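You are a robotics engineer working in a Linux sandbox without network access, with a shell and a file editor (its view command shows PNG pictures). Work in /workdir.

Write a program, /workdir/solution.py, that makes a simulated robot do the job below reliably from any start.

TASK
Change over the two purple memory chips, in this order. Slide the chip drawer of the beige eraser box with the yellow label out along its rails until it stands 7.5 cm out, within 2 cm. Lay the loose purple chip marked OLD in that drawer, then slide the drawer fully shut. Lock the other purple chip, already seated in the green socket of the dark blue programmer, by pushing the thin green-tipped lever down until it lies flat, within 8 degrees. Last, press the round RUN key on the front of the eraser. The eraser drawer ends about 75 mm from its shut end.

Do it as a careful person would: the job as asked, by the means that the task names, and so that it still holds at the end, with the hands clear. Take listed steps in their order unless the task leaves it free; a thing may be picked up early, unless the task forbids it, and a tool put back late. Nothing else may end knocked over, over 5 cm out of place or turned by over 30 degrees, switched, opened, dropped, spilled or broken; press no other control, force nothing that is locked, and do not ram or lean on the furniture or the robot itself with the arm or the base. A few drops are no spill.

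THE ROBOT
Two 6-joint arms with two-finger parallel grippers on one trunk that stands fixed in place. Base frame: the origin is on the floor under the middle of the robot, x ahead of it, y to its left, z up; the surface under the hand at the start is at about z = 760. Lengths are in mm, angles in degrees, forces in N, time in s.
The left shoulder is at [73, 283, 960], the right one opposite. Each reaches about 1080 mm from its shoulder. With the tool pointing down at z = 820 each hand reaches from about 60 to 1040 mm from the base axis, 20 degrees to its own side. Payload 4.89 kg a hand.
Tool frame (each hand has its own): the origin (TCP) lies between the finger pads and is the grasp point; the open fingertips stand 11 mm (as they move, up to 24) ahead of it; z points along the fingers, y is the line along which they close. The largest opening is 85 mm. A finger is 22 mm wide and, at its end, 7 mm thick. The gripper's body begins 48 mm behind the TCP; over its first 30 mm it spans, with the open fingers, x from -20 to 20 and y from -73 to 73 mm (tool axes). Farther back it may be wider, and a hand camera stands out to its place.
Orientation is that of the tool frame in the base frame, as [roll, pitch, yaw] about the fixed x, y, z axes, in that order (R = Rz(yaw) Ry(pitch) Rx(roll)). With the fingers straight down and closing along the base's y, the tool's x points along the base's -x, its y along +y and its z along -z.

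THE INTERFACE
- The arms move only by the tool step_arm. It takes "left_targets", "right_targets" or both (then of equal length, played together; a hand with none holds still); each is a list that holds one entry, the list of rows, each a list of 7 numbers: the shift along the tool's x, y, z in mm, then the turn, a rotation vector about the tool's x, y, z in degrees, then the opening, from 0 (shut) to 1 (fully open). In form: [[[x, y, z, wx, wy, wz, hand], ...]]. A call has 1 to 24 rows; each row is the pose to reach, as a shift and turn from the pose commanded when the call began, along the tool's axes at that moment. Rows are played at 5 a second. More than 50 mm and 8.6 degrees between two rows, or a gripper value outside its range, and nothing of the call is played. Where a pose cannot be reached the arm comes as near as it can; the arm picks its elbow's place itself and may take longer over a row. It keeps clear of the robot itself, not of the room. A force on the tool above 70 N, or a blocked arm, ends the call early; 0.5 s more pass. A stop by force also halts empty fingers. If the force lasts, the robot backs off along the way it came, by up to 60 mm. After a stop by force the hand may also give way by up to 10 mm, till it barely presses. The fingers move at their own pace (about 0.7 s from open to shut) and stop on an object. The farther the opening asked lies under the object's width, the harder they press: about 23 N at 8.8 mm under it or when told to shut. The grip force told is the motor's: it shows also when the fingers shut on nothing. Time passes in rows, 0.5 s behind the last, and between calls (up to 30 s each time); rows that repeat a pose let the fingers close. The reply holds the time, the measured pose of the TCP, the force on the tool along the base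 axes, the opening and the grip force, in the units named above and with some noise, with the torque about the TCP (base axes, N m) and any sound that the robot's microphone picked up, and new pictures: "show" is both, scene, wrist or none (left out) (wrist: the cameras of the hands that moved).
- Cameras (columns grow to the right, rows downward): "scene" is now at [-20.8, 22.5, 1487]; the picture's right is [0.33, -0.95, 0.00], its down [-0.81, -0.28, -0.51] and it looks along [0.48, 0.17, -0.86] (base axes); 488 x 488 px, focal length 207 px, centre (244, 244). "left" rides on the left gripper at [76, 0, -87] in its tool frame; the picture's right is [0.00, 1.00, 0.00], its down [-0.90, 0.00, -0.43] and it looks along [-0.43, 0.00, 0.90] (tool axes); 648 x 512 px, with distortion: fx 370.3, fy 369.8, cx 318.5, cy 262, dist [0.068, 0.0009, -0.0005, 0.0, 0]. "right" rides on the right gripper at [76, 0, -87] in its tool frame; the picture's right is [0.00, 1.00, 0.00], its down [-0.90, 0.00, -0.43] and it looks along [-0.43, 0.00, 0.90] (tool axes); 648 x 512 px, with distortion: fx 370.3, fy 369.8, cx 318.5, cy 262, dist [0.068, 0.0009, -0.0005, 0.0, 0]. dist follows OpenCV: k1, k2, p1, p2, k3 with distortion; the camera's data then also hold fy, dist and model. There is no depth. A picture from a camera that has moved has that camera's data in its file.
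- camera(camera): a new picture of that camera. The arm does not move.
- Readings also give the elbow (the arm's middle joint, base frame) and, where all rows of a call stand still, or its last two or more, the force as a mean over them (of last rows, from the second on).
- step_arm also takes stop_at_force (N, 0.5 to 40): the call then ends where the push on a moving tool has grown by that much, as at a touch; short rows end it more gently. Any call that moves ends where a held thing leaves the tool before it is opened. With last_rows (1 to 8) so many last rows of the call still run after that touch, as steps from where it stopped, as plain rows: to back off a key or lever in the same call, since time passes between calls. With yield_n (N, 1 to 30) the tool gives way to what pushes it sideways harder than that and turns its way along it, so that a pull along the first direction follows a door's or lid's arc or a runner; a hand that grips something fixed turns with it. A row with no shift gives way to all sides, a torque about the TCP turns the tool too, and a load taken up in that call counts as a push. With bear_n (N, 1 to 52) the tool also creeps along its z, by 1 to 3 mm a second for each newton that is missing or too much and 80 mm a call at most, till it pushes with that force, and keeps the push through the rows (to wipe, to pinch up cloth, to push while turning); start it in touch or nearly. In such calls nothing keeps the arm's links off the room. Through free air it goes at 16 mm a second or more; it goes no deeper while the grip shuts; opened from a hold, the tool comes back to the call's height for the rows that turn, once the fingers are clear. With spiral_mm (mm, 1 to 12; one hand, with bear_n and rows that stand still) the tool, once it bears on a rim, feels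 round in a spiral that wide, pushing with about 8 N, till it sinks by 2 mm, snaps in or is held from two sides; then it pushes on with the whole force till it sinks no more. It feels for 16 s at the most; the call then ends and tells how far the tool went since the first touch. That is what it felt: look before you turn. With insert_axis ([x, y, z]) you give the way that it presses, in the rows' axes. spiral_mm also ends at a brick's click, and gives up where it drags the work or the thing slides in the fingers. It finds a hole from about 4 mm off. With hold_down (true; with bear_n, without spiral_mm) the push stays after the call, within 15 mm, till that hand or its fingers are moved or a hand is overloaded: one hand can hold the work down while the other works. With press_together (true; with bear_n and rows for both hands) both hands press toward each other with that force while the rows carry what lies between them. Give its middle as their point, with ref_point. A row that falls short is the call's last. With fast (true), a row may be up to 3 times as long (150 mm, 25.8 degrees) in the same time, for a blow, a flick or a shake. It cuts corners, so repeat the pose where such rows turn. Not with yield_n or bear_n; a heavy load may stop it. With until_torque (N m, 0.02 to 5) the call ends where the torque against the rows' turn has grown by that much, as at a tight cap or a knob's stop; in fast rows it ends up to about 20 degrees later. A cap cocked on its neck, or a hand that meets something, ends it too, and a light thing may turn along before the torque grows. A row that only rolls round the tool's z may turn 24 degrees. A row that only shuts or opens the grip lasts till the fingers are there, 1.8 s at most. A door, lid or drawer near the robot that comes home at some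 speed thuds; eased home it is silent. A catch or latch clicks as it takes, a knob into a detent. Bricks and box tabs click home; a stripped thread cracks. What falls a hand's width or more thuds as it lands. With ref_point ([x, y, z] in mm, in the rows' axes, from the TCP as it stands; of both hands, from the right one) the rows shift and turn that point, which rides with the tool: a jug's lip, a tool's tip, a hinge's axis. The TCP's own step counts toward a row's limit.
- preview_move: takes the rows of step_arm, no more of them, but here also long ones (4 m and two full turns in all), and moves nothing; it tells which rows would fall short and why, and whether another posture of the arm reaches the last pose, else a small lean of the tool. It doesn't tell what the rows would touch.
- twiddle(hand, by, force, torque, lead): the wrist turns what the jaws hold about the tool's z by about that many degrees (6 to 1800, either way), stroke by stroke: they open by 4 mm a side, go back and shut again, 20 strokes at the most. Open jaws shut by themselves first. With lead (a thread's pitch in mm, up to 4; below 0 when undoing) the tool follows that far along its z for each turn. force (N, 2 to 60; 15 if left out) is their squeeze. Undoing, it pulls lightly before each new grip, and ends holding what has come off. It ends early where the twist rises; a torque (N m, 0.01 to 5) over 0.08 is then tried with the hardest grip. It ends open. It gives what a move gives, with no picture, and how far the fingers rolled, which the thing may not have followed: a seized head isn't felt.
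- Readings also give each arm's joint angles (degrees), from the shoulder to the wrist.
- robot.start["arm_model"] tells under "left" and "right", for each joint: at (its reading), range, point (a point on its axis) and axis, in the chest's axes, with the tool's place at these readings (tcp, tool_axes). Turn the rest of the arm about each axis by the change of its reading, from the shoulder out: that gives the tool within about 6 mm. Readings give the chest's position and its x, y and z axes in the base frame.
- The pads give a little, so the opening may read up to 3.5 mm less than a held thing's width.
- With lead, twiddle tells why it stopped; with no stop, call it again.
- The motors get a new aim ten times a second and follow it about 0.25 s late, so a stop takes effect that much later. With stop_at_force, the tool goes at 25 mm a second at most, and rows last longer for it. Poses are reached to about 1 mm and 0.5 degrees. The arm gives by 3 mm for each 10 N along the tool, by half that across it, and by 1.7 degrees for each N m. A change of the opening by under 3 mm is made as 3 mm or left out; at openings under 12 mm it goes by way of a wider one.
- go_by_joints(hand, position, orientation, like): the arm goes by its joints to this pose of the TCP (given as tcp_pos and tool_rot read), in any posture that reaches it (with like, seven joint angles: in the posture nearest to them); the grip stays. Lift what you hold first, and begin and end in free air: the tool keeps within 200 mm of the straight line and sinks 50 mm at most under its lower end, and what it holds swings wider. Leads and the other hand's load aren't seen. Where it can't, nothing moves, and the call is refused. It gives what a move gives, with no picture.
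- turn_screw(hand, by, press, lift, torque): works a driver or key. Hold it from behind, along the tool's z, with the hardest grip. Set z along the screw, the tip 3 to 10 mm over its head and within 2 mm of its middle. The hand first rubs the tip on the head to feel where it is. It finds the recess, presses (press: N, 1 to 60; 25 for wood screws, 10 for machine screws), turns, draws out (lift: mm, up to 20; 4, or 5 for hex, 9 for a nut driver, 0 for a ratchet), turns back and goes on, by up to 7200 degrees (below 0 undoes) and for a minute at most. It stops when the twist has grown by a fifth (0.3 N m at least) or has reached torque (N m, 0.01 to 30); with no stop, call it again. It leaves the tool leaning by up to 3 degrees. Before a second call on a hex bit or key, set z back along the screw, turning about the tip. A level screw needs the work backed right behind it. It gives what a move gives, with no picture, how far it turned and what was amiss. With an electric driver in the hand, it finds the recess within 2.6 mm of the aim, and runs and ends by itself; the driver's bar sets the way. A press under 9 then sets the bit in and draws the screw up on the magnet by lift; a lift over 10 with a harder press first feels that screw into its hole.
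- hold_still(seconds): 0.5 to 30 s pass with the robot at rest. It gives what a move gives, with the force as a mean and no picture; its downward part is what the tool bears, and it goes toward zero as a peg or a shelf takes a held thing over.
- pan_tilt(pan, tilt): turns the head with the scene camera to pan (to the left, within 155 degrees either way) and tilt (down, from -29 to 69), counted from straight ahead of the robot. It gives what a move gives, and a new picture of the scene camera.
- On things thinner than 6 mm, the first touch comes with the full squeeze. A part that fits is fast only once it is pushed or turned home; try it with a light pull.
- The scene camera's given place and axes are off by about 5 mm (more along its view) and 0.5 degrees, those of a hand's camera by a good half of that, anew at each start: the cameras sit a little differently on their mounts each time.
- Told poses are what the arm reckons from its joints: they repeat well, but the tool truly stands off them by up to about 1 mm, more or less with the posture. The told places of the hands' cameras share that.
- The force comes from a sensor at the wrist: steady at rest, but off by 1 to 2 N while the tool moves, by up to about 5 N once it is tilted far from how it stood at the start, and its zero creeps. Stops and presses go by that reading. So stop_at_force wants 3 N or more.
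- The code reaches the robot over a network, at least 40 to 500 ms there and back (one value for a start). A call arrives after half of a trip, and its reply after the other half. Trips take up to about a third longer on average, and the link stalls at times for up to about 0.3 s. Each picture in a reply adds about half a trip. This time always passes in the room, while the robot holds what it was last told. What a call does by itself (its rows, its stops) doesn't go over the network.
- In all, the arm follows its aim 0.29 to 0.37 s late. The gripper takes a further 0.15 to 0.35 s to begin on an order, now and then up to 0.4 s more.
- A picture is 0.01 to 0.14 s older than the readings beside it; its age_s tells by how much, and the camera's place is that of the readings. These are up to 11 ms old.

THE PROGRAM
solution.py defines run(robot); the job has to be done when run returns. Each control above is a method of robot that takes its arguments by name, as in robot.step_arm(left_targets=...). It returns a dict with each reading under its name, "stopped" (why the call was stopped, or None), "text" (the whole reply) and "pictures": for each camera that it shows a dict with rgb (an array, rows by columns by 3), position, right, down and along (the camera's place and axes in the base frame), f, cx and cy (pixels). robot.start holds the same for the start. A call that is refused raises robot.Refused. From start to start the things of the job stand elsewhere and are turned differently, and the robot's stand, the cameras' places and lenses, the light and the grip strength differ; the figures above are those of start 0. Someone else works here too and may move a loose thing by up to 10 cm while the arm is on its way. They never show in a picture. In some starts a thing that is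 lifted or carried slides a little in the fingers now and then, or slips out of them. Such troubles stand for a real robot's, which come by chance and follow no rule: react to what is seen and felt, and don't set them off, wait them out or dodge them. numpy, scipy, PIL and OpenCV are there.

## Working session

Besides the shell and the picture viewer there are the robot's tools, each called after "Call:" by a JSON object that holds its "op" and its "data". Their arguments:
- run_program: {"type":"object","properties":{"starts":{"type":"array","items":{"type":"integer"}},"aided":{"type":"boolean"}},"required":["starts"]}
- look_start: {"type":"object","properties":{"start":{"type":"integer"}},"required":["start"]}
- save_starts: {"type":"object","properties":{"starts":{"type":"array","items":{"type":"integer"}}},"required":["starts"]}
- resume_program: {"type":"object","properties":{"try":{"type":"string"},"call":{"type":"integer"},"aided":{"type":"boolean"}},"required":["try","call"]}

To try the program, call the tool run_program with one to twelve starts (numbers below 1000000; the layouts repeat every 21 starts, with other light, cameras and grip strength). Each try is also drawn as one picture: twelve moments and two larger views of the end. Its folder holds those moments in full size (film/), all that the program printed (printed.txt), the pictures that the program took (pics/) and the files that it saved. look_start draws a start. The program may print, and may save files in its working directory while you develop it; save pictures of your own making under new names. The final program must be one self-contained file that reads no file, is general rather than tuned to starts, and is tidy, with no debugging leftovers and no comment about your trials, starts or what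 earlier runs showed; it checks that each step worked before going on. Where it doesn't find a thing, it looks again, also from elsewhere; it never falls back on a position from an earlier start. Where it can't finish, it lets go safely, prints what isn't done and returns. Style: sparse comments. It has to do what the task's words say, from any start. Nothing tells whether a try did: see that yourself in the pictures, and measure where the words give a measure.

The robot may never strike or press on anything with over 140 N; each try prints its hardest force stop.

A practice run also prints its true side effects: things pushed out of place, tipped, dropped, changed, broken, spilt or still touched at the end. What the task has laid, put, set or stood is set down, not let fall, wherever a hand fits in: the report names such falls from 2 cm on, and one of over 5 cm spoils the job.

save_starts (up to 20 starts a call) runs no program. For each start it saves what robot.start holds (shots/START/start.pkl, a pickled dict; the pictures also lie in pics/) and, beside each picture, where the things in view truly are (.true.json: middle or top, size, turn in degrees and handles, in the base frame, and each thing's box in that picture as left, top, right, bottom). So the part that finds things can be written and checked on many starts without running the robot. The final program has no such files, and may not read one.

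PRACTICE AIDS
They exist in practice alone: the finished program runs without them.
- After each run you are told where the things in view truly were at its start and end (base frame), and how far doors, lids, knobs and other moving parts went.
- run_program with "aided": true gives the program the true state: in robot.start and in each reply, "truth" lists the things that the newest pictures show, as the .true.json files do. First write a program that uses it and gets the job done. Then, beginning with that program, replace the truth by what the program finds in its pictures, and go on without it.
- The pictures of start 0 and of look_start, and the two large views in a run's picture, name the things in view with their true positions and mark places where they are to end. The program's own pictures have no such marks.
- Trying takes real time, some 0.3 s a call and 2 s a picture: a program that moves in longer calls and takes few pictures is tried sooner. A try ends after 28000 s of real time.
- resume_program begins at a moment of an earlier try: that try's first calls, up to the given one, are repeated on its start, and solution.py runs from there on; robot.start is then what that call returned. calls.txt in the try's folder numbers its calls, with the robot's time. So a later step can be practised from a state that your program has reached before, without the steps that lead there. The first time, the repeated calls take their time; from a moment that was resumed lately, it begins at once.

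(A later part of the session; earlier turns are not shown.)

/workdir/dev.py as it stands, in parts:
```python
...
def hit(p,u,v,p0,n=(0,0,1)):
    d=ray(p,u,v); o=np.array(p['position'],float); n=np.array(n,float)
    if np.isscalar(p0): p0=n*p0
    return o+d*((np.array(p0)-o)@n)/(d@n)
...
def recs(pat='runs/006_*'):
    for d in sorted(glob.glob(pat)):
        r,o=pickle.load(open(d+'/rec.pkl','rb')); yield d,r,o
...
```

View /workdir/v/s.png

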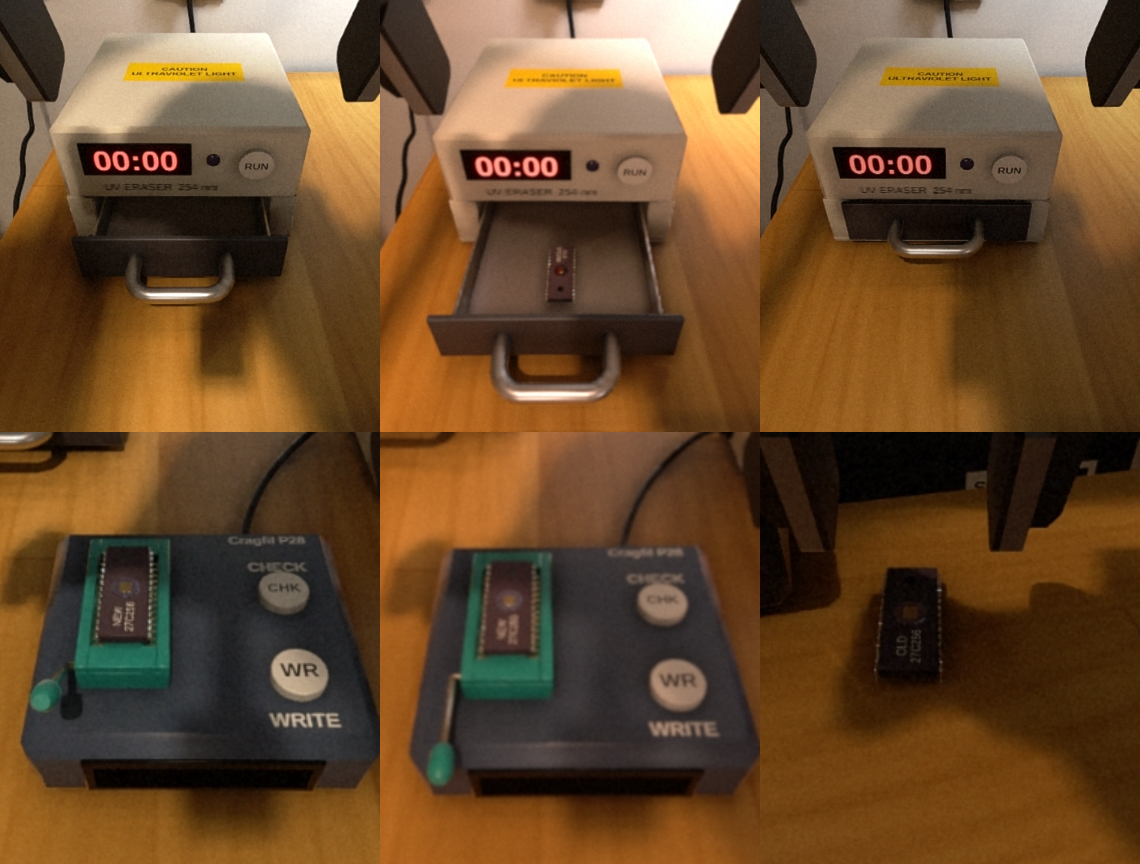

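```bash
cd /workdir; cat > vision.py <<'E'
"""Change over the memory chips, with the right arm and its hand camera. Lengths in mm, angles in degrees."""
import cv2
import numpy as np
from scipy.ndimage import gaussian_filter1d, map_coordinates
from scipy.optimize import least_squares
from scipy.spatial.transform import Rotation

UP = np.array([0.0, 0.0, 1.0])
LIGHT, WARM, GREEN = range(3)

# Eraser frame: on the bench under the middle of its front, x into the box. Drawer parts are given shut.
LABEL_MIDDLE = (71.0, 0.0, 87.0)
LABEL_SIZE = (80.0, 30.0)
RUN_KEY = (-6.0, -42.0, 64.0)
HANDLE = (-30.0, 0.0, 24.0)
HANDLE_WIDTH = 58.0
TRAY_MIDDLE = (36.0, 0.0, 10.5)
TRAY_SIZE = (68.0, 92.0)
DRAWER_GOAL = 75.0

# Programmer frame: on the bench under its middle, x from the lever toward the far end of the socket.
SOCKET_MIDDLE = (0.0, 22.0, 34.0)
SOCKET_SIZE = (56.0, 27.0)
LEVER_PIVOT = (-22.0, 38.0, 34.0)
LEVER_LENGTH = 27.0
LEVER_FLAT = 88.0
KNOB_RADIUS = 4.0

CHIP_SIZE = (36.0, 16.0)
CHIP_HEIGHT = 7.0


def heading(yaw):
    return np.array([np.cos(np.radians(yaw)), np.sin(np.radians(yaw)), 0.0])


def bearing(vector):
    return np.degrees(np.arctan2(vector[1], vector[0]))


def wrap(angle, period=360.0):
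    return (angle + period / 2) % period - period / 2


class Frame:
    """Where a thing stands on the bench."""

    def __init__(self, x, y, z, yaw):
        self.origin = np.array([x, y, z], float)
        self.yaw = float(yaw)
        self.axes = np.array([heading(yaw), heading(yaw + 90), UP])

    @classmethod
    def placing(cls, local, point, yaw):
        return cls(*(point - cls(0, 0, 0, yaw).at(local)), yaw)

    def at(self, local):
        return self.origin + np.asarray(local, float) @ self.axes

    def local(self, point):
        return (np.asarray(point, float) - self.origin) @ self.axes.T


class View:
    """A picture and its camera; `mount` is how far the camera truly sits off its told place."""

    def __init__(self, picture, mount=np.zeros(6)):
        self.picture = picture
        self.eye, self.axes = self.placed(mount)
        self.focal = np.array([picture["f"], picture.get("fy", picture["f"])])
        self.centre = np.array([picture["cx"], picture["cy"]])
        self.dist = np.array(picture.get("dist", np.zeros(5)), float)
        rgb = cv2.GaussianBlur(picture["rgb"].astype(np.float32), (0, 0), 0.9)
        self.r, self.g, self.b = cv2.split(rgb + 2)
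        self.channels = np.array([self.g, self.r - self.b, self.g - self.r])

    def placed(self, mount):
        axes = np.array([self.picture[k] for k in ("right", "down", "along")], float)
        turn = Rotation.from_rotvec(mount[3:], degrees=True).as_matrix()
        return self.picture["position"] + mount[:3] @ axes, turn.T @ axes

    def project(self, points, mount=None):
        eye, axes = (self.eye, self.axes) if mount is None else self.placed(mount)
        seen = (np.asarray(points, float) - eye) @ axes.T
        x, y = np.moveaxis(seen[..., :2] / np.maximum(seen[..., 2:], 1.0), -1, 0)
        k1, k2, p1, p2, k3 = self.dist
        r2 = x * x + y * y
        radial = 1 + r2 * (k1 + r2 * (k2 + r2 * k3))
        bent = [x * radial + 2 * p1 * x * y + p2 * (r2 + 2 * x * x),
                y * radial + 2 * p2 * x * y + p1 * (r2 + 2 * y * y)]
        return np.stack(bent, -1) * self.focal + self.centre

    def on_level(self, pixels, z):
        flat = ((np.asarray(pixels, float) - self.centre) / self.focal).reshape(-1, 1, 2)
        flat = cv2.undistortPoints(flat, np.eye(3), self.dist).reshape(-1, 2)
        rays = np.c_[flat, np.ones(len(flat))] @ self.axes
        return self.eye + rays * ((z - self.eye[2]) / np.minimum(rays[:, 2:], -1e-3))

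    def sample(self, image, points):
        """The image's values where these points show; 0 outside the picture."""
        pixels = self.project(points).astype(np.float32)
        return cv2.remap(image.astype(np.float32), pixels, None, cv2.INTER_LINEAR)

    def outlines(self, mask):
        """Outlines of the mask's patches that lie wholly inside the picture."""
        contours, tree = cv2.findContours(mask.astype(np.uint8), cv2.RETR_CCOMP, cv2.CHAIN_APPROX_NONE)
        for i, contour in enumerate(contours):
            pixels = contour[:, 0]
            whole = pixels.min() > 0 and (pixels.max(0) < np.array(mask.shape[::-1]) - 1).all()
            if whole and tree[0, i, 3] < 0 and len(pixels) > 16:
                yield pixels

    def oblongs(self, masks, z, size, slack):
        """Patches that look like an oblong of this size at height z, best first: (middle, bearing, outline)."""
        found = []
        for mask in masks:
            for pixels in self.outlines(mask):
                points = self.on_level(pixels, z)[:, :2].astype(np.float32)
                middle, (length, width), angle = cv2.minAreaRect(points)
                if length < width:
                    length, width, angle = width, length, angle + 90
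                if width < 1:
                    continue
                misfit = np.abs(np.log(np.array([length, width]) / size)).max()
                fill = cv2.contourArea(cv2.convexHull(points)) / (length * width)
                if misfit < slack and fill > 0.7:
                    found.append((misfit + 1 - fill, np.array([*middle, z]), angle, pixels))
        return [entry[1:] for entry in sorted(found, key=lambda entry: entry[0])]


def edge(corners, inside, channel, sign):
    """Sample rows along a line of corners; the channel rises (sign 1) or falls (-1) toward `inside`."""
    rows = []
    corners = np.array(corners, float)
    for a, b in zip(corners, corners[1:]):
        length = np.linalg.norm(b - a)
        count = max(1, round(length / 2))
        for k in range(count):
            point = a + (b - a) * (k + 0.5) / count
            rows.append([*point, *(point + (b - a) / length), *inside, channel, sign])
    return np.array(rows)


def oblong(middle, a, b, channel, sign):
    corners = [np.array(middle) + i * np.array(a) + j * np.array(b)
               for i, j in ((1, 1), (1, -1), (-1, -1), (-1, 1), (1, 1))]
    return edge(corners, middle, channel, sign)


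def disc(middle, a, b, channel, sign):
    turns = np.linspace(0, 2 * np.pi, 17)
    return edge(middle + np.outer(np.cos(turns), a) + np.outer(np.sin(turns), b), middle, channel, sign)


PAD_EDGES = np.vstack([
    part for s in (1, -1) for part in (
        edge([(11, s * 44.2, -24), (11, s * 44.2, 7)], (11, s * 47, -8), LIGHT, 1),
        edge([(11, s * 49.3, -24), (11, s * 49.3, -2)], (11, s * 47, -8), LIGHT, 1),
        edge([(11, s * 44.5, -25.5), (11, s * 49, -25.5)], (11, s * 47, -8), LIGHT, 1),
        edge([(11, s * 43.5, 8.7), (11, s * 49, 8.7)], (11, s * 47, -8), WARM, -1),
        edge([(9, s * 42.6, 8.7), (-9, s * 42.6, 8.7)], (0, s * 42.6, -8), WARM, -1))])

ERASER_EDGES = np.vstack([
    oblong(LABEL_MIDDLE, (0, LABEL_SIZE[0] / 2, 0), (LABEL_SIZE[1] / 2, 0, 0), WARM, 1),
    oblong((-1.0, 24.0, 66.0), (0, 30.0, 0), (0, 0, 11.0), LIGHT, -1),
    disc((-2.0, -18.0, 66.0), (0, 4.0, 0), (0, 0, 4.0), LIGHT, -1),
    edge([(0.0, -46, 40.0), (0.0, 46, 40.0)], (0, 0, 60), LIGHT, 1)])

DRAWER_EDGES = np.vstack([
    part for s in (1, -1) for part in (
        edge([(-3.0, s * 33, 5.0), (-3.0, s * 56, 5.0)], (-3, 0, 22), LIGHT, -1),
        edge([(-3.0, s * 58.0, 7), (-3.0, s * 58.0, 37)], (-3, 0, 22), LIGHT, -1),
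        edge([(-34.0, 0, 24), (-34.0, s * 17, 24)], (-10, 0, 24), WARM, -1))])

PROGRAMMER_EDGES = np.vstack([
    disc((-22.0, -28.0, 30.0), (8.0, 0, 0), (0, 8.0, 0), LIGHT, 1),
    disc((10.0, -28.0, 30.0), (8.0, 0, 0), (0, 8.0, 0), LIGHT, 1),
    edge([(-26, 35.0, 37), (26.5, 35.0, 37), (26.5, 9.0, 37), (-26, 9.0, 37)], SOCKET_MIDDLE, GREEN, 1),
    edge([(-26.5, 10, 27), (-26.5, 34, 27)], SOCKET_MIDDLE, GREEN, 1),
    edge([(43.0, -42, 27), (43.0, 5, 27)], (0, 0, 27), WARM, -1),
    edge([(-45.0, -42, 0), (-45.0, 30, 0)], (0, 0, 27), WARM, -1)])


def edge_contrast(view, edges, place, offsets):
    """Per sample: its pixel, its inward normal, and the expected contrast at these offsets along that normal."""
    pixels = place(edges[:, :3])
    normals = (place(edges[:, 3:6]) - pixels)[:, ::-1] * (1, -1)
    normals /= np.linalg.norm(normals, axis=1, keepdims=True) + 1e-9
    normals *= np.sign(np.sum(normals * (place(edges[:, 6:9]) - pixels), 1, keepdims=True))
    line = pixels[:, None] + offsets[:, None] * normals[:, None]
    channel = np.broadcast_to(edges[:, 9:10], line.shape[:2])
    profile = map_coordinates(view.channels, [channel, line[..., 1], line[..., 0]], order=1, mode="nearest")
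    rise = gaussian_filter1d(profile, 2.5, axis=1, order=1, mode="nearest") / (offsets[1] - offsets[0])
    return pixels, normals, rise * edges[:, 10:]


def fit_edges(view, edges, place, guess, spread, reaches):
    """Adjust the numbers that `place(numbers, points)` takes till the model's edges lie on the picture's.

    Gives the numbers and the share of the edges that were found there.
    """
    numbers = guess = np.array(guess, float)
    for reach in reaches:
        offsets = np.arange(-reach, reach + 0.1, 0.25)
        pixels, normals, rise = edge_contrast(view, edges, lambda points: place(numbers, points), offsets)
        best = (rise * (1 - 0.4 * np.abs(offsets) / reach)).argmax(1) if reach > 3 else rise.argmax(1)
        strong = (rise[np.arange(len(best)), best] > 1.0) & (np.abs(offsets[best]) < reach)
        targets = pixels + normals * offsets[best, None]

        def misses(trial):
            gaps = np.sum((place(trial, edges[:, :3]) - targets) * normals, 1)
            return np.r_[gaps[strong], 0.5 * (trial - guess) / spread]

        numbers = least_squares(misses, numbers, loss="cauchy", f_scale=max(0.6, reach / 5)).x
    return numbers, np.sum(np.abs(misses(numbers)[:strong.sum()]) < 1.2) / len(edges)


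def find_mount(view, tcp, axes):
    """How the hand camera sits on its mount, from the pale sides of the open pads."""
    def place(mount, points):
        return view.project(tcp + points @ axes.T, mount)

    def agreement(mount):
        rise = edge_contrast(view, PAD_EDGES, lambda points: place(mount, points), np.arange(-4, 4.1, 0.5))[2]
        return np.clip(rise[:, 6:11].max(1), 0, 4).sum()

    shifts = [np.array([x, y, z, 0, 0, 0.0])
              for x in np.arange(-7, 7.1, 1) for y in np.arange(-7, 7.1, 1.4) for z in np.arange(-8, 8.1, 2)]
    return fit_edges(view, PAD_EDGES, place, max(shifts, key=agreement), [3, 3, 3, 0.1, 0.1, 0.2], (5, 3, 2))


def fit_thing(view, edges, guesses):
    """The best fit of a thing's edges from these first guesses: (frame, share of edges found)."""
    def place(numbers, points):
        return view.project(Frame(*numbers).at(points))

    fits = [fit_edges(view, edges, place, [*guess.origin, guess.yaw], [10, 10, 3, 10], (10, 6, 3, 2))
            for guess in guesses]
    numbers, share = max(fits, key=lambda fit: fit[1], default=(np.zeros(4), 0.0))
    return Frame(*numbers), share


def find_eraser(view, bench):
    paleness = view.b / view.g
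    labels = view.oblongs([(paleness < level) & (view.g > 60) for level in (0.3, 0.45, 0.6)],
                          bench + LABEL_MIDDLE[2], LABEL_SIZE, 0.45)
    guesses = []
    for middle, angle, _ in labels[:4]:
        away = bearing(middle - view.eye)
        guesses.append(Frame.placing(LABEL_MIDDLE, middle, away + wrap(angle + 90 - away, 180)))
    return fit_thing(view, ERASER_EDGES, guesses)


def find_drawer(view, eraser):
    """How far the drawer stands out, and the share of its edges found."""
    def place(out, points):
        return view.project(eraser.at(points - [out[0], 0, 0]))

    def agreement(out):
        rise = edge_contrast(view, DRAWER_EDGES, lambda points: place([out], points), np.arange(-4, 4.1, 0.5))[2]
        return np.clip(rise[:, 7:10].max(1), 0, 5).sum()

    (out,), share = fit_edges(view, DRAWER_EDGES, place, [max(np.arange(-2, 95.0), key=agreement)], [5], (3, 2))
    return out, share


def greenness(view):
    return view.g / view.r


def find_programmer(view, bench):
    masks = [cv2.morphologyEx(((greenness(view) > level) & (view.g > 30)).astype(np.uint8),
                              cv2.MORPH_CLOSE, np.ones((3, 3))) for level in (1.3, 1.6)]
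    sockets = view.oblongs(masks, bench + SOCKET_MIDDLE[2], SOCKET_SIZE, 0.45)
    guesses = [Frame.placing(SOCKET_MIDDLE, middle, angle + turn)
               for middle, angle, _ in sockets[:3] for turn in (0, 180)]
    return fit_thing(view, PROGRAMMER_EDGES, guesses)


def knob_at(programmer, angle):
    """The middle of the lever's knob, with the lever this far from upright."""
    turn = np.radians(angle)
    return programmer.at(LEVER_PIVOT + LEVER_LENGTH * np.array([-np.sin(turn), 0, np.cos(turn)]))


def find_lever(view, programmer):
    """The lever's angle from upright, or None."""
    angles = np.arange(-5, 100, 0.5)
    arc = view.project([knob_at(programmer, angle) for angle in angles])
    radius = KNOB_RADIUS * view.focal[0] / np.linalg.norm(programmer.at(LEVER_PIVOT) - view.eye)
    found = []
    for level in (1.15, 1.4, 1.7):
        for pixels in view.outlines((greenness(view) > level) & (view.g > 30)):
            middle, size = cv2.minEnclosingCircle(pixels)
            gaps = np.linalg.norm(arc - middle, axis=1)
            if 0.6 * radius < size < 2.2 * radius and gaps.min() < 0.7 * radius:
                found.append(angles[gaps.argmin()])
    return float(np.median(found)) if found else None


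def find_chips(view, floor):
    """Purple chips that lie on a surface of this height, likeliest first: (middle, bearing of the length)."""
    paleness = view.b / view.g
    masks = [paleness > level for level in (0.5, 0.58, 0.66, 0.74)]
    around = cv2.medianBlur(view.r.clip(0, 255).astype(np.uint8), 151)
    masks += [view.r < share * around for share in (0.45, 0.6)]
    masks = [cv2.morphologyEx(mask.astype(np.uint8), cv2.MORPH_OPEN, np.ones((3, 3))) for mask in masks]
    chips = []
    for middle, angle, pixels in view.oblongs(masks, floor + 4.5, np.add(CHIP_SIZE, (3, 1)), 0.4):
        inside = cv2.fillConvexPoly(np.zeros(view.g.shape, np.uint8), cv2.convexHull(pixels), 1)
        inside = cv2.erode(inside, np.ones((5, 5))) > 0
        if inside.any():
            r, g, b = (np.median(colour[inside]) for colour in (view.r, view.g, view.b))
            if r > 1.15 * g and r * b > 0.95 * g * g:
                chips.append((middle, angle, (r, g, b)))
    return chips
E
cat > ev.py <<'E'
from dev import recs,grid,up,start
import vision as V, numpy as np, time, sys, cv2
np.set_printoptions(precision=1,suppress=True,linewidth=200)
for d,r,o in recs():
    D={}
    for x in r: D.setdefault(x[0],x)
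    t=time.time()
    x=D['C']; m,sh=V.find_mount(V.View(x[1]),x[3],x[4]); print(d[9:],'mount',m.round(2),'%.2f'%sh,'%.1fs'%(time.time()-t),end=' | ')
    x=D['P']; m2,sh=V.find_mount(V.View(x[1]),x[3],x[4]); print(m2-m,'%.2f'%sh)
    for tag in ['S','E30','E75','E75c','E0']:
        x=D[tag]; v=V.View(x[1],m); T={t['name']:t for t in x[2]}
        f,sh=V.find_eraser(v,760); out,s2=V.find_drawer(v,f) if sh>.3 else (0,0)
        print('  ',tag,f.origin-o-[812,130,760],'%.1f %.2f'%(f.yaw,sh),'out %.1f (%.1f) %.2f'%(out,T['eraser drawer']['now'],s2),end=';')
    print()
    for tag in ['C','P','P88']:
        x=D[tag]; v=V.View(x[1],m); T={t['name']:t for t in x[2]}
        f,sh=V.find_programmer(v,760)
        print('  ',tag,f.origin-o-[645,40,760],'%.1f %.2f'%(V.wrap(f.yaw),sh),'lever',V.find_lever(v,f),end=';')
    print()
    for x in r:
        if x[0] in 'CNG':
            v=V.View(x[1],m); c=[t for t in x[2] if t['name']=='used memory chip'][0]
            cs=V.find_chips(v,760)
            print('  ',x[0],len(cs),*([(cs[0][0]-c['centre'])[:2],'%.0f'%V.wrap(cs[0][1]-c['yaw']-90,180),sum(np.linalg.norm(k[0]-c['centre'])>8 for k in cs)] if cs else []),end=';')
    print()
E
python3 ev.py
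```

```text
start1 mount [ 0.8  1.8  2.3 -0.   0.1  0.2] 0.85 0.5s | [-0.1 -0.1 -0.   0.  -0.  -0.1] 0.87
   S [-12.2  -7.4   4.3] -0.5 1.00 out 26.2 (30.0) 0.47;   E30 [-4.9  0.5  1.5] -0.9 0.98 out 28.8 (30.0) 0.66;   E75 [-5.1  0.6  1.5] -0.9 0.94 out 72.7 (74.1) 0.47;   E75c [-5.4  0.8  1.4] -0.9 0.96 out 72.7 (73.9) 0.51;   E0 [-2.7  0.6  1.6] -0.6 0.95 out 1.7 (0.0) 0.53;
   C [ 8.6  0.8 -9. ] -0.4 0.92 lever None;   P [ 1.3 -0.1 -0.5] -0.4 0.94 lever 53.0;   P88 [ 1.5  0.  -0.6] -0.4 0.96 lever 97.0;
   C 10 [-0.8  0.9] 1 4;   C 11 [-0.5  1. ] -0 5;   N 8 [-0.   0.4] 0 2;   G 8 [-0.2  0.3] 1 2;
start10 mount [-1.3  2.5  1.2  0.2 -0.  -0.1] 0.85 0.5s | [ 0.5 -1.3  2.9 -0.2 -0.   0.1] 0.80
   S [-13.8 -11.2   7.8] -0.4 1.00 out 23.3 (30.0) 0.54;   E30 [-5.6 -0.9  3.8] -0.7 0.94 out 28.4 (30.0) 0.66;   E75 [-5.6  0.3  3.9] -0.8 0.91 out 74.0 (76.0) 0.61;   E75c [-5.5  0.2  3.7] -0.7 0.84 out 72.8 (76.3) 0.44;   E0 [-5.4  0.   3.8] -0.7 0.93 out 1.4 (0.0) 0.49;
   C [ 7.5  0.3 -3.5] -0.3 0.90 lever 54.0;   P [ 1.  -1.2  2.1] -0.3 0.99 lever 51.5;   P88 [ 1.4 -0.9  2.1] -0.2 0.98 lever 97.5;
   C 8 [0.3 0.7] 1 3;   C 7 [0.5 0.7] -1 2;   N 7 [1.5 0.8] -0 2;   G 8 [2.5 1.6] 0 2;   C 2 [-56.  124.5] 87 2;   N 8 [1.4 1. ] 1 2;   G 6 [1.3 1.9] -1 0;
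start15 mount [-1.1  0.2 -1.4  0.2  0.1 -0.1] 0.80 0.5s | [-0.  -0.1  0.1 -0.1 -0.1  0. ] 0.83
   S [ -8. -11.   5.] 0.3 0.48 out 3.5 (30.0) 0.61;   E30 [-4.4 -0.2  1.9] -0.6 0.94 out 28.8 (30.0) 0.61;   E75 [-4.5  0.   2. ] -0.5 0.94 out 72.4 (75.2) 0.56;   E75c [-4.7 -0.2  2.3] -0.6 0.93 out 72.2 (74.9) 0.54;   E0 [-3.   0.3  2.2] -0.9 0.94 out 1.7 (0.0) 0.59;
   C [ 7.1  0.  -4.5] -0.8 1.00 lever None;   P [ 2.1 -0.2 -0.2] -0.5 0.91 lever 52.0;   P88 [ 2.3 -0.3 -0.4] -0.7 0.95 lever 97.0;
   C 10 [ 0.9 -1. ] 0 5;   C 10 [ 0.6 -0.6] 1 5;   N 5 [ 1.  -0.1] 0 1;   G 8 [1.1 0. ] 1 3;
start20 mount [ 1.5 -1.1  5.7 -0.1  0.   0.9] 0.87 0.5s | [-0.7  1.2 -1.3  0.  -0.  -0.9] 0.94
   S [-7.4 -7.1  4.8] -2.0 1.00 out 29.7 (30.0) 0.64;   E30 [-5.2  1.9  2. ] -2.7 0.92 out 29.0 (30.0) 0.59;   E75 [-5.8  1.6  1.9] -2.8 0.92 out 70.2 (75.0) 0.41;   E75c [-5.7  1.8  2. ] -2.9 0.89 out 69.4 (74.5) 0.44;   E0 [-5.5  1.8  2. ] -2.7 0.93 out 0.9 (0.0) 0.46;
   C [ 5.6 -1.4 -4.4] -2.1 0.99 lever 53.5;   P [0.3 0.7 0.1] -1.5 0.88 lever 50.5;   P88 [0.3 1.  0.1] -1.5 0.89 lever 95.0;
   C 8 [-2.5  1. ] -2 3;   C 7 [-2.7  0.5] -1 2;   N 11 [-0.4  1.4] -1 6;   G 9 [0.4 0.8] -1 4;
start26 mount [ 2.1 -2.9  4.3  0.1  0.1  0. ] 0.79 0.5s | [-0.3 -0.1 -0.4 -0.  -0.  -0.4] 0.85
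   S [-12.  -11.3   4.5] -0.6 1.00 out 28.9 (30.0) 0.31;   E30 [-5.1 -0.2  0.5] -0.8 0.93 out 28.6 (30.0) 0.49;   E75 [-5.3  0.2  0.4] -1.0 0.92 out 69.8 (73.8) 0.41;   E75c [-5.1  0.1  0.5] -1.0 0.93 out 70.9 (73.7) 0.60;   E0 [-2.8  0.8 -0.3] -1.3 0.83 out 2.3 (0.0) 0.57;
   C [ 5.  -0.8 -4.9] -0.8 0.99 lever 54.0;   P [ 1.1 -0.6 -1.1] -0.6 0.93 lever 51.0;   P88 [ 1.3 -0.5 -1.2] -0.6 0.89 lever 96.5;
   C 11 [-0.6  0.4] -1 5;   C 10 [-0.5  0.3] -1 4;   N 13 [-0.2 -0.3] 0 7;   G 9 [-0.5 -0.6] 0 3;
start3 mount [-1.7  0.   3.3 -0.   0.   0.8] 0.82 0.5s | [-0.9  0.9 -0.7 -0.   0.  -0.7] 0.84
   S [-2.4 -6.1  1.6] -1.9 0.63 out 56.3 (30.0) 0.49;   E30 [-5.   0.4  1.2] -1.8 0.91 out 29.4 (30.0) 0.73;   E75 [-5.2  0.6  1.1] -2.1 0.91 out 73.7 (73.8) 0.56;   E75c [-5.2  0.8  1.1] -2.0 0.91 out 71.4 (73.4) 0.47;   E0 [-4.   0.7  1.4] -2.0 0.91 out 2.6 (0.0) 0.54;
   C [ 4.8 -1.9 -4.5] -1.5 1.00 lever 54.5;   P [-0.5  0.2  0.8] -1.3 0.89 lever 50.0;   P88 [-0.5  0.2  0.7] -1.2 0.88 lever 94.0;
   C 5 [ 227.7 -283.5] 10 5;   C 7 [167.5  90. ] -66 7;   N 20 [-1.4 -1.4] -2 14;   G 14 [-1.  -1.3] -2 8;
start34 mount [-0.3  0.8  0.4 -0.   0.   0.3] 0.85 0.5s | [ 0.3 -0.8 -0.4  0.  -0.  -0.3] 0.59
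   S [-13.   -9.1   4.9] -0.6 1.00 out 28.0 (30.0) 0.90;   E30 [-4.4 -0.7  3.1] -0.8 0.78 out 30.3 (30.0) 0.64;   E75 [-4.8 -0.3  3.1] -0.8 0.88 out 75.3 (75.6) 0.54;   E75c [-4.5 -0.2  2.6] -0.9 0.78 out 74.8 (76.0) 0.67;   E0 [-4.   0.   2.3] -0.2 0.94 out -1.0 (0.0) 0.77;
   C [ 6.3 -0.4 -4. ] -0.7 0.95 lever None;   P [ 0.2 -0.9  2.5] -0.4 0.87 lever 50.0;   P88 [ 0.2 -0.8  2.4] -0.3 0.93 lever 96.0;
   C 9 [ 0.4 -1.1] 0 4;   C 7 [ 0.1 -0.8] 1 2;   N 8 [ 1.3 -1.1] 0 2;   G 6 [2.1 0.1] 0 0;   C 10 [0.8 0. ] -0 4;   N 10 [ 1.4 -0.5] -1 4;   G 5 [ 2.3 -0.9] 0 0;
start8 mount [ 1.   0.6 -4.4  0.   0.1 -0.1] 0.82 0.5s | [ 0.3  1.3 -2.8  0.  -0.   0. ] 0.87
   S [-10.8 -11.2   5.1] -0.8 0.87 out 53.9 (30.0) 0.50;   E30 [-4.7 -0.2  1.6] -0.9 0.94 out 29.3 (30.0) 0.64;   E75 [-5.1  0.1  1.6] -0.9 0.93 out 73.2 (75.9) 0.41;   E75c [-5.   0.1  1.4] -1.1 0.96 out 73.5 (75.5) 0.39;   E0 [-4.9  0.1  1.6] -1.0 0.93 out 2.2 (0.0) 0.61;
   C [ 5.6 -0.6 -4.6] -1.0 1.00 lever 55.0;   P [ 1.5 -0.5 -0.7] -0.5 0.87 lever 51.0;   P88 [ 1.3 -0.7 -0.7] -0.6 0.85 lever 97.5;
   C 11 [-0.1 -0.5] -1 5;   C 9 [-0.3 -0.4] -1 3;   N 9 [0.7 0.5] -1 3;   G 7 [0.5 0.4] -0 1;
```

```bash
cd /workdir && ls -la && cat vision.py
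```

```text
total 84
drwxr-xr-x  7 agent agent  4096 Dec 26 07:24 .
drwxr-xr-x 22 root  root   4096 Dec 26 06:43 ..
-rw-r--r--  1 agent agent  1629 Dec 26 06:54 base.py
-rw-r--r--  1 agent agent  2888 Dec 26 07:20 dev.py
-rw-r--r--  1 agent agent  1404 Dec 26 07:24 ev.py
-rw-r--r--  1 agent agent  2360 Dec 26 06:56 m1.py
-rw-r--r--  1 agent agent  1216 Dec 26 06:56 m2.py
-rw-r--r--  1 agent agent   956 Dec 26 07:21 m3.py
drwxr-xr-x  2 agent agent  4096 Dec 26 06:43 pics
drwxr-xr-x 13 agent agent  4096 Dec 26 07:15 runs
-rw-r--r--  1 agent agent   890 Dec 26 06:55 sheet.py
drwxr-xr-x 23 agent agent  4096 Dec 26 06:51 shots
-rw-r--r--  1 agent agent  4841 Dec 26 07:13 solution.py
drwxr-xr-x  3 agent agent  4096 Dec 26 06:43 start0
-rw-r--r--  1 agent agent   893 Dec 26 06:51 summ.py
drwxr-xr-x  2 agent agent  4096 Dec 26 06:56 v
-rw-r--r--  1 agent agent 14457 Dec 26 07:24 vision.py
"""Change over the memory chips, with the right arm and its hand camera. Lengths in mm, angles in degrees."""
import cv2
import numpy as np
from scipy.ndimage import gaussian_filter1d, map_coordinates
from scipy.optimize import least_squares
from scipy.spatial.transform import Rotation

UP = np.array([0.0, 0.0, 1.0])
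LIGHT, WARM, GREEN = range(3)

# Eraser frame: on the bench under the middle of its front, x into the box. Drawer parts are given shut.
LABEL_MIDDLE = (71.0, 0.0, 87.0)
LABEL_SIZE = (80.0, 30.0)
RUN_KEY = (-6.0, -42.0, 64.0)
HANDLE = (-30.0, 0.0, 24.0)
HANDLE_WIDTH = 58.0
TRAY_MIDDLE = (36.0, 0.0, 10.5)
TRAY_SIZE = (68.0, 92.0)
DRAWER_GOAL = 75.0

# Programmer frame: on the bench under its middle, x from the lever toward the far end of the socket.
SOCKET_MIDDLE = (0.0, 22.0, 34.0)
SOCKET_SIZE = (56.0, 27.0)
LEVER_PIVOT = (-22.0, 38.0, 34.0)
LEVER_LENGTH = 27.0
LEVER_FLAT = 88.0
KNOB_RADIUS = 4.0

CHIP_SIZE = (36.0, 16.0)
CHIP_HEIGHT = 7.0


def heading(yaw):
    return np.array([np.cos(np.radians(yaw)), np.sin(np.radians(yaw)), 0.0])


def bearing(vector):
    return np.degrees(np.arctan2(vector[1], vector[0]))


def wrap(angle, period=360.0):
    return (angle + period / 2) % period - period / 2


class Frame:
    """Where a thing stands on the bench."""

    def __init__(self, x, y, z, yaw):
        self.origin = np.array([x, y, z], float)
        self.yaw = float(yaw)
        self.axes = np.array([heading(yaw), heading(yaw + 90), UP])

    @classmethod
    def placing(cls, local, point, yaw):
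        return cls(*(point - cls(0, 0, 0, yaw).at(local)), yaw)

    def at(self, local):
        return self.origin + np.asarray(local, float) @ self.axes

    def local(self, point):
        return (np.asarray(point, float) - self.origin) @ self.axes.T


class View:
    """A picture and its camera; `mount` is how far the camera truly sits off its told place."""

    def __init__(self, picture, mount=np.zeros(6)):
        self.picture = picture
        self.eye, self.axes = self.placed(mount)
        self.focal = np.array([picture["f"], picture.get("fy", picture["f"])])
        self.centre = np.array([picture["cx"], picture["cy"]])
        self.dist = np.array(picture.get("dist", np.zeros(5)), float)
        rgb = cv2.GaussianBlur(picture["rgb"].astype(np.float32), (0, 0), 0.9)
        self.r, self.g, self.b = cv2.split(rgb + 2)
        self.channels = np.array([self.g, self.r - self.b, self.g - self.r])

    def placed(self, mount):
        axes = np.array([self.picture[k] for k in ("right", "down", "along")], float)
        turn = Rotation.from_rotvec(mount[3:], degrees=True).as_matrix()
        return self.picture["position"] + mount[:3] @ axes, turn.T @ axes

    def project(self, points, mount=None):
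        eye, axes = (self.eye, self.axes) if mount is None else self.placed(mount)
        seen = (np.asarray(points, float) - eye) @ axes.T
        x, y = np.moveaxis(seen[..., :2] / np.maximum(seen[..., 2:], 1.0), -1, 0)
        k1, k2, p1, p2, k3 = self.dist
        r2 = x * x + y * y
        radial = 1 + r2 * (k1 + r2 * (k2 + r2 * k3))
        bent = [x * radial + 2 * p1 * x * y + p2 * (r2 + 2 * x * x),
                y * radial + 2 * p2 * x * y + p1 * (r2 + 2 * y * y)]
        return np.stack(bent, -1) * self.focal + self.centre

    def on_level(self, pixels, z):
        flat = ((np.asarray(pixels, float) - self.centre) / self.focal).reshape(-1, 1, 2)
        flat = cv2.undistortPoints(flat, np.eye(3), self.dist).reshape(-1, 2)
        rays = np.c_[flat, np.ones(len(flat))] @ self.axes
        return self.eye + rays * ((z - self.eye[2]) / np.minimum(rays[:, 2:], -1e-3))

    def sample(self, image, points):
        """The image's values where these points show; 0 outside the picture."""
        pixels = self.project(points).astype(np.float32)
        return cv2.remap(image.astype(np.float32), pixels, None, cv2.INTER_LINEAR)

    def outlines(self, mask):
        """Outlines of the mask's patches that lie wholly inside the picture."""
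        contours, tree = cv2.findContours(mask.astype(np.uint8), cv2.RETR_CCOMP, cv2.CHAIN_APPROX_NONE)
        for i, contour in enumerate(contours):
            pixels = contour[:, 0]
            whole = pixels.min() > 0 and (pixels.max(0) < np.array(mask.shape[::-1]) - 1).all()
            if whole and tree[0, i, 3] < 0 and len(pixels) > 16:
                yield pixels

    def oblongs(self, masks, z, size, slack):
        """Patches that look like an oblong of this size at height z, best first: (middle, bearing, outline)."""
        found = []
        for mask in masks:
            for pixels in self.outlines(mask):
                points = self.on_level(pixels, z)[:, :2].astype(np.float32)
                middle, (length, width), angle = cv2.minAreaRect(points)
                if length < width:
                    length, width, angle = width, length, angle + 90
                if width < 1:
                    continue
                misfit = np.abs(np.log(np.array([length, width]) / size)).max()
                fill = cv2.contourArea(cv2.convexHull(points)) / (length * width)
                if misfit < slack and fill > 0.7:
                    found.append((misfit + 1 - fill, np.array([*middle, z]), angle, pixels))
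        return [entry[1:] for entry in sorted(found, key=lambda entry: entry[0])]


def edge(corners, inside, channel, sign):
    """Sample rows along a line of corners; the channel rises (sign 1) or falls (-1) toward `inside`."""
    rows = []
    corners = np.array(corners, float)
    for a, b in zip(corners, corners[1:]):
        length = np.linalg.norm(b - a)
        count = max(1, round(length / 2))
        for k in range(count):
            point = a + (b - a) * (k + 0.5) / count
            rows.append([*point, *(point + (b - a) / length), *inside, channel, sign])
    return np.array(rows)


def oblong(middle, a, b, channel, sign):
    corners = [np.array(middle) + i * np.array(a) + j * np.array(b)
               for i, j in ((1, 1), (1, -1), (-1, -1), (-1, 1), (1, 1))]
    return edge(corners, middle, channel, sign)


def disc(middle, a, b, channel, sign):
    turns = np.linspace(0, 2 * np.pi, 17)
    return edge(middle + np.outer(np.cos(turns), a) + np.outer(np.sin(turns), b), middle, channel, sign)


PAD_EDGES = np.vstack([
    part for s in (1, -1) for part in (
        edge([(11, s * 44.2, -24), (11, s * 44.2, 7)], (11, s * 47, -8), LIGHT, 1),
        edge([(11, s * 49.3, -24), (11, s * 49.3, -2)], (11, s * 47, -8), LIGHT, 1),
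        edge([(11, s * 44.5, -25.5), (11, s * 49, -25.5)], (11, s * 47, -8), LIGHT, 1),
        edge([(11, s * 43.5, 8.7), (11, s * 49, 8.7)], (11, s * 47, -8), WARM, -1),
        edge([(9, s * 42.6, 8.7), (-9, s * 42.6, 8.7)], (0, s * 42.6, -8), WARM, -1))])

ERASER_EDGES = np.vstack([
    oblong(LABEL_MIDDLE, (0, LABEL_SIZE[0] / 2, 0), (LABEL_SIZE[1] / 2, 0, 0), WARM, 1),
    oblong((-1.0, 24.0, 66.0), (0, 30.0, 0), (0, 0, 11.0), LIGHT, -1),
    disc((-2.0, -18.0, 66.0), (0, 4.0, 0), (0, 0, 4.0), LIGHT, -1),
    edge([(0.0, -46, 40.0), (0.0, 46, 40.0)], (0, 0, 60), LIGHT, 1)])

DRAWER_EDGES = np.vstack([
    part for s in (1, -1) for part in (
        edge([(-3.0, s * 33, 5.0), (-3.0, s * 56, 5.0)], (-3, 0, 22), LIGHT, -1),
        edge([(-3.0, s * 58.0, 7), (-3.0, s * 58.0, 37)], (-3, 0, 22), LIGHT, -1),
        edge([(-34.0, 0, 24), (-34.0, s * 17, 24)], (-10, 0, 24), WARM, -1))])

PROGRAMMER_EDGES = np.vstack([
    disc((-22.0, -28.0, 30.0), (8.0, 0, 0), (0, 8.0, 0), LIGHT, 1),
    disc((10.0, -28.0, 30.0), (8.0, 0, 0), (0, 8.0, 0), LIGHT, 1),
    edge([(-26, 35.0, 37), (26.5, 35.0, 37), (26.5, 9.0, 37), (-26, 9.0, 37)], SOCKET_MIDDLE, GREEN, 1),
    edge([(-26.5, 10, 27), (-26.5, 34, 27)], SOCKET_MIDDLE, GREEN, 1),
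    edge([(43.0, -42, 27), (43.0, 5, 27)], (0, 0, 27), WARM, -1),
    edge([(-45.0, -42, 0), (-45.0, 30, 0)], (0, 0, 27), WARM, -1)])


def edge_contrast(view, edges, place, offsets):
    """Per sample: its pixel, its inward normal, and the expected contrast at these offsets along that normal."""
    pixels = place(edges[:, :3])
    normals = (place(edges[:, 3:6]) - pixels)[:, ::-1] * (1, -1)
    normals /= np.linalg.norm(normals, axis=1, keepdims=True) + 1e-9
    normals *= np.sign(np.sum(normals * (place(edges[:, 6:9]) - pixels), 1, keepdims=True))
    line = pixels[:, None] + offsets[:, None] * normals[:, None]
    channel = np.broadcast_to(edges[:, 9:10], line.shape[:2])
    profile = map_coordinates(view.channels, [channel, line[..., 1], line[..., 0]], order=1, mode="nearest")
    rise = gaussian_filter1d(profile, 2.5, axis=1, order=1, mode="nearest") / (offsets[1] - offsets[0])
    return pixels, normals, rise * edges[:, 10:]


def fit_edges(view, edges, place, guess, spread, reaches):
    """Adjust the numbers that `place(numbers, points)` takes till the model's edges lie on the picture's.

    Gives the numbers and the share of the edges that were found there.
    """
    numbers = guess = np.array(guess, float)
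    for reach in reaches:
        offsets = np.arange(-reach, reach + 0.1, 0.25)
        pixels, normals, rise = edge_contrast(view, edges, lambda points: place(numbers, points), offsets)
        best = (rise * (1 - 0.4 * np.abs(offsets) / reach)).argmax(1) if reach > 3 else rise.argmax(1)
        strong = (rise[np.arange(len(best)), best] > 1.0) & (np.abs(offsets[best]) < reach)
        targets = pixels + normals * offsets[best, None]

        def misses(trial):
            gaps = np.sum((place(trial, edges[:, :3]) - targets) * normals, 1)
            return np.r_[gaps[strong], 0.5 * (trial - guess) / spread]

        numbers = least_squares(misses, numbers, loss="cauchy", f_scale=max(0.6, reach / 5)).x
    return numbers, np.sum(np.abs(misses(numbers)[:strong.sum()]) < 1.2) / len(edges)


def find_mount(view, tcp, axes):
    """How the hand camera sits on its mount, from the pale sides of the open pads."""
    def place(mount, points):
        return view.project(tcp + points @ axes.T, mount)

    def agreement(mount):
        rise = edge_contrast(view, PAD_EDGES, lambda points: place(mount, points), np.arange(-4, 4.1, 0.5))[2]
        return np.clip(rise[:, 6:11].max(1), 0, 4).sum()

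    shifts = [np.array([x, y, z, 0, 0, 0.0])
              for x in np.arange(-7, 7.1, 1) for y in np.arange(-7, 7.1, 1.4) for z in np.arange(-8, 8.1, 2)]
    return fit_edges(view, PAD_EDGES, place, max(shifts, key=agreement), [3, 3, 3, 0.1, 0.1, 0.2], (5, 3, 2))


def fit_thing(view, edges, guesses):
    """The best fit of a thing's edges from these first guesses: (frame, share of edges found)."""
    def place(numbers, points):
        return view.project(Frame(*numbers).at(points))

    fits = [fit_edges(view, edges, place, [*guess.origin, guess.yaw], [10, 10, 3, 10], (10, 6, 3, 2))
            for guess in guesses]
    numbers, share = max(fits, key=lambda fit: fit[1], default=(np.zeros(4), 0.0))
    return Frame(*numbers), share


def find_eraser(view, bench):
    paleness = view.b / view.g
    labels = view.oblongs([(paleness < level) & (view.g > 60) for level in (0.3, 0.45, 0.6)],
                          bench + LABEL_MIDDLE[2], LABEL_SIZE, 0.45)
    guesses = []
    for middle, angle, _ in labels[:4]:
        away = bearing(middle - view.eye)
        guesses.append(Frame.placing(LABEL_MIDDLE, middle, away + wrap(angle + 90 - away, 180)))
    return fit_thing(view, ERASER_EDGES, guesses)


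def find_drawer(view, eraser):
    """How far the drawer stands out, and the share of its edges found."""
    def place(out, points):
        return view.project(eraser.at(points - [out[0], 0, 0]))

    def agreement(out):
        rise = edge_contrast(view, DRAWER_EDGES, lambda points: place([out], points), np.arange(-4, 4.1, 0.5))[2]
        return np.clip(rise[:, 7:10].max(1), 0, 5).sum()

    (out,), share = fit_edges(view, DRAWER_EDGES, place, [max(np.arange(-2, 95.0), key=agreement)], [5], (3, 2))
    return out, share


def greenness(view):
    return view.g / view.r


def find_programmer(view, bench):
    masks = [cv2.morphologyEx(((greenness(view) > level) & (view.g > 30)).astype(np.uint8),
                              cv2.MORPH_CLOSE, np.ones((3, 3))) for level in (1.3, 1.6)]
    sockets = view.oblongs(masks, bench + SOCKET_MIDDLE[2], SOCKET_SIZE, 0.45)
    guesses = [Frame.placing(SOCKET_MIDDLE, middle, angle + turn)
               for middle, angle, _ in sockets[:3] for turn in (0, 180)]
    return fit_thing(view, PROGRAMMER_EDGES, guesses)


def knob_at(programmer, angle):
    """The middle of the lever's knob, with the lever this far from upright."""
    turn = np.radians(angle)
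    return programmer.at(LEVER_PIVOT + LEVER_LENGTH * np.array([-np.sin(turn), 0, np.cos(turn)]))


def find_lever(view, programmer):
    """The lever's angle from upright, or None."""
    angles = np.arange(-5, 100, 0.5)
    arc = view.project([knob_at(programmer, angle) for angle in angles])
    radius = KNOB_RADIUS * view.focal[0] / np.linalg.norm(programmer.at(LEVER_PIVOT) - view.eye)
    found = []
    for level in (1.15, 1.4, 1.7):
        for pixels in view.outlines((greenness(view) > level) & (view.g > 30)):
            middle, size = cv2.minEnclosingCircle(pixels)
            gaps = np.linalg.norm(arc - middle, axis=1)
            if 0.6 * radius < size < 2.2 * radius and gaps.min() < 0.7 * radius:
                found.append(angles[gaps.argmin()])
    return float(np.median(found)) if found else None


def find_chips(view, floor):
    """Purple chips that lie on a surface of this height, likeliest first: (middle, bearing of the length)."""
    paleness = view.b / view.g
    masks = [paleness > level for level in (0.5, 0.58, 0.66, 0.74)]
    around = cv2.medianBlur(view.r.clip(0, 255).astype(np.uint8), 151)
    masks += [view.r < share * around for share in (0.45, 0.6)]
    masks = [cv2.morphologyEx(mask.astype(np.uint8), cv2.MORPH_OPEN, np.ones((3, 3))) for mask in masks]
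    chips = []
    for middle, angle, pixels in view.oblongs(masks, floor + 4.5, np.add(CHIP_SIZE, (3, 1)), 0.4):
        inside = cv2.fillConvexPoly(np.zeros(view.g.shape, np.uint8), cv2.convexHull(pixels), 1)
        inside = cv2.erode(inside, np.ones((5, 5))) > 0
        if inside.any():
            r, g, b = (np.median(colour[inside]) for colour in (view.r, view.g, view.b))
            if r > 1.15 * g and r * b > 0.95 * g * g:
                chips.append((middle, angle, (r, g, b)))
    return chips
```

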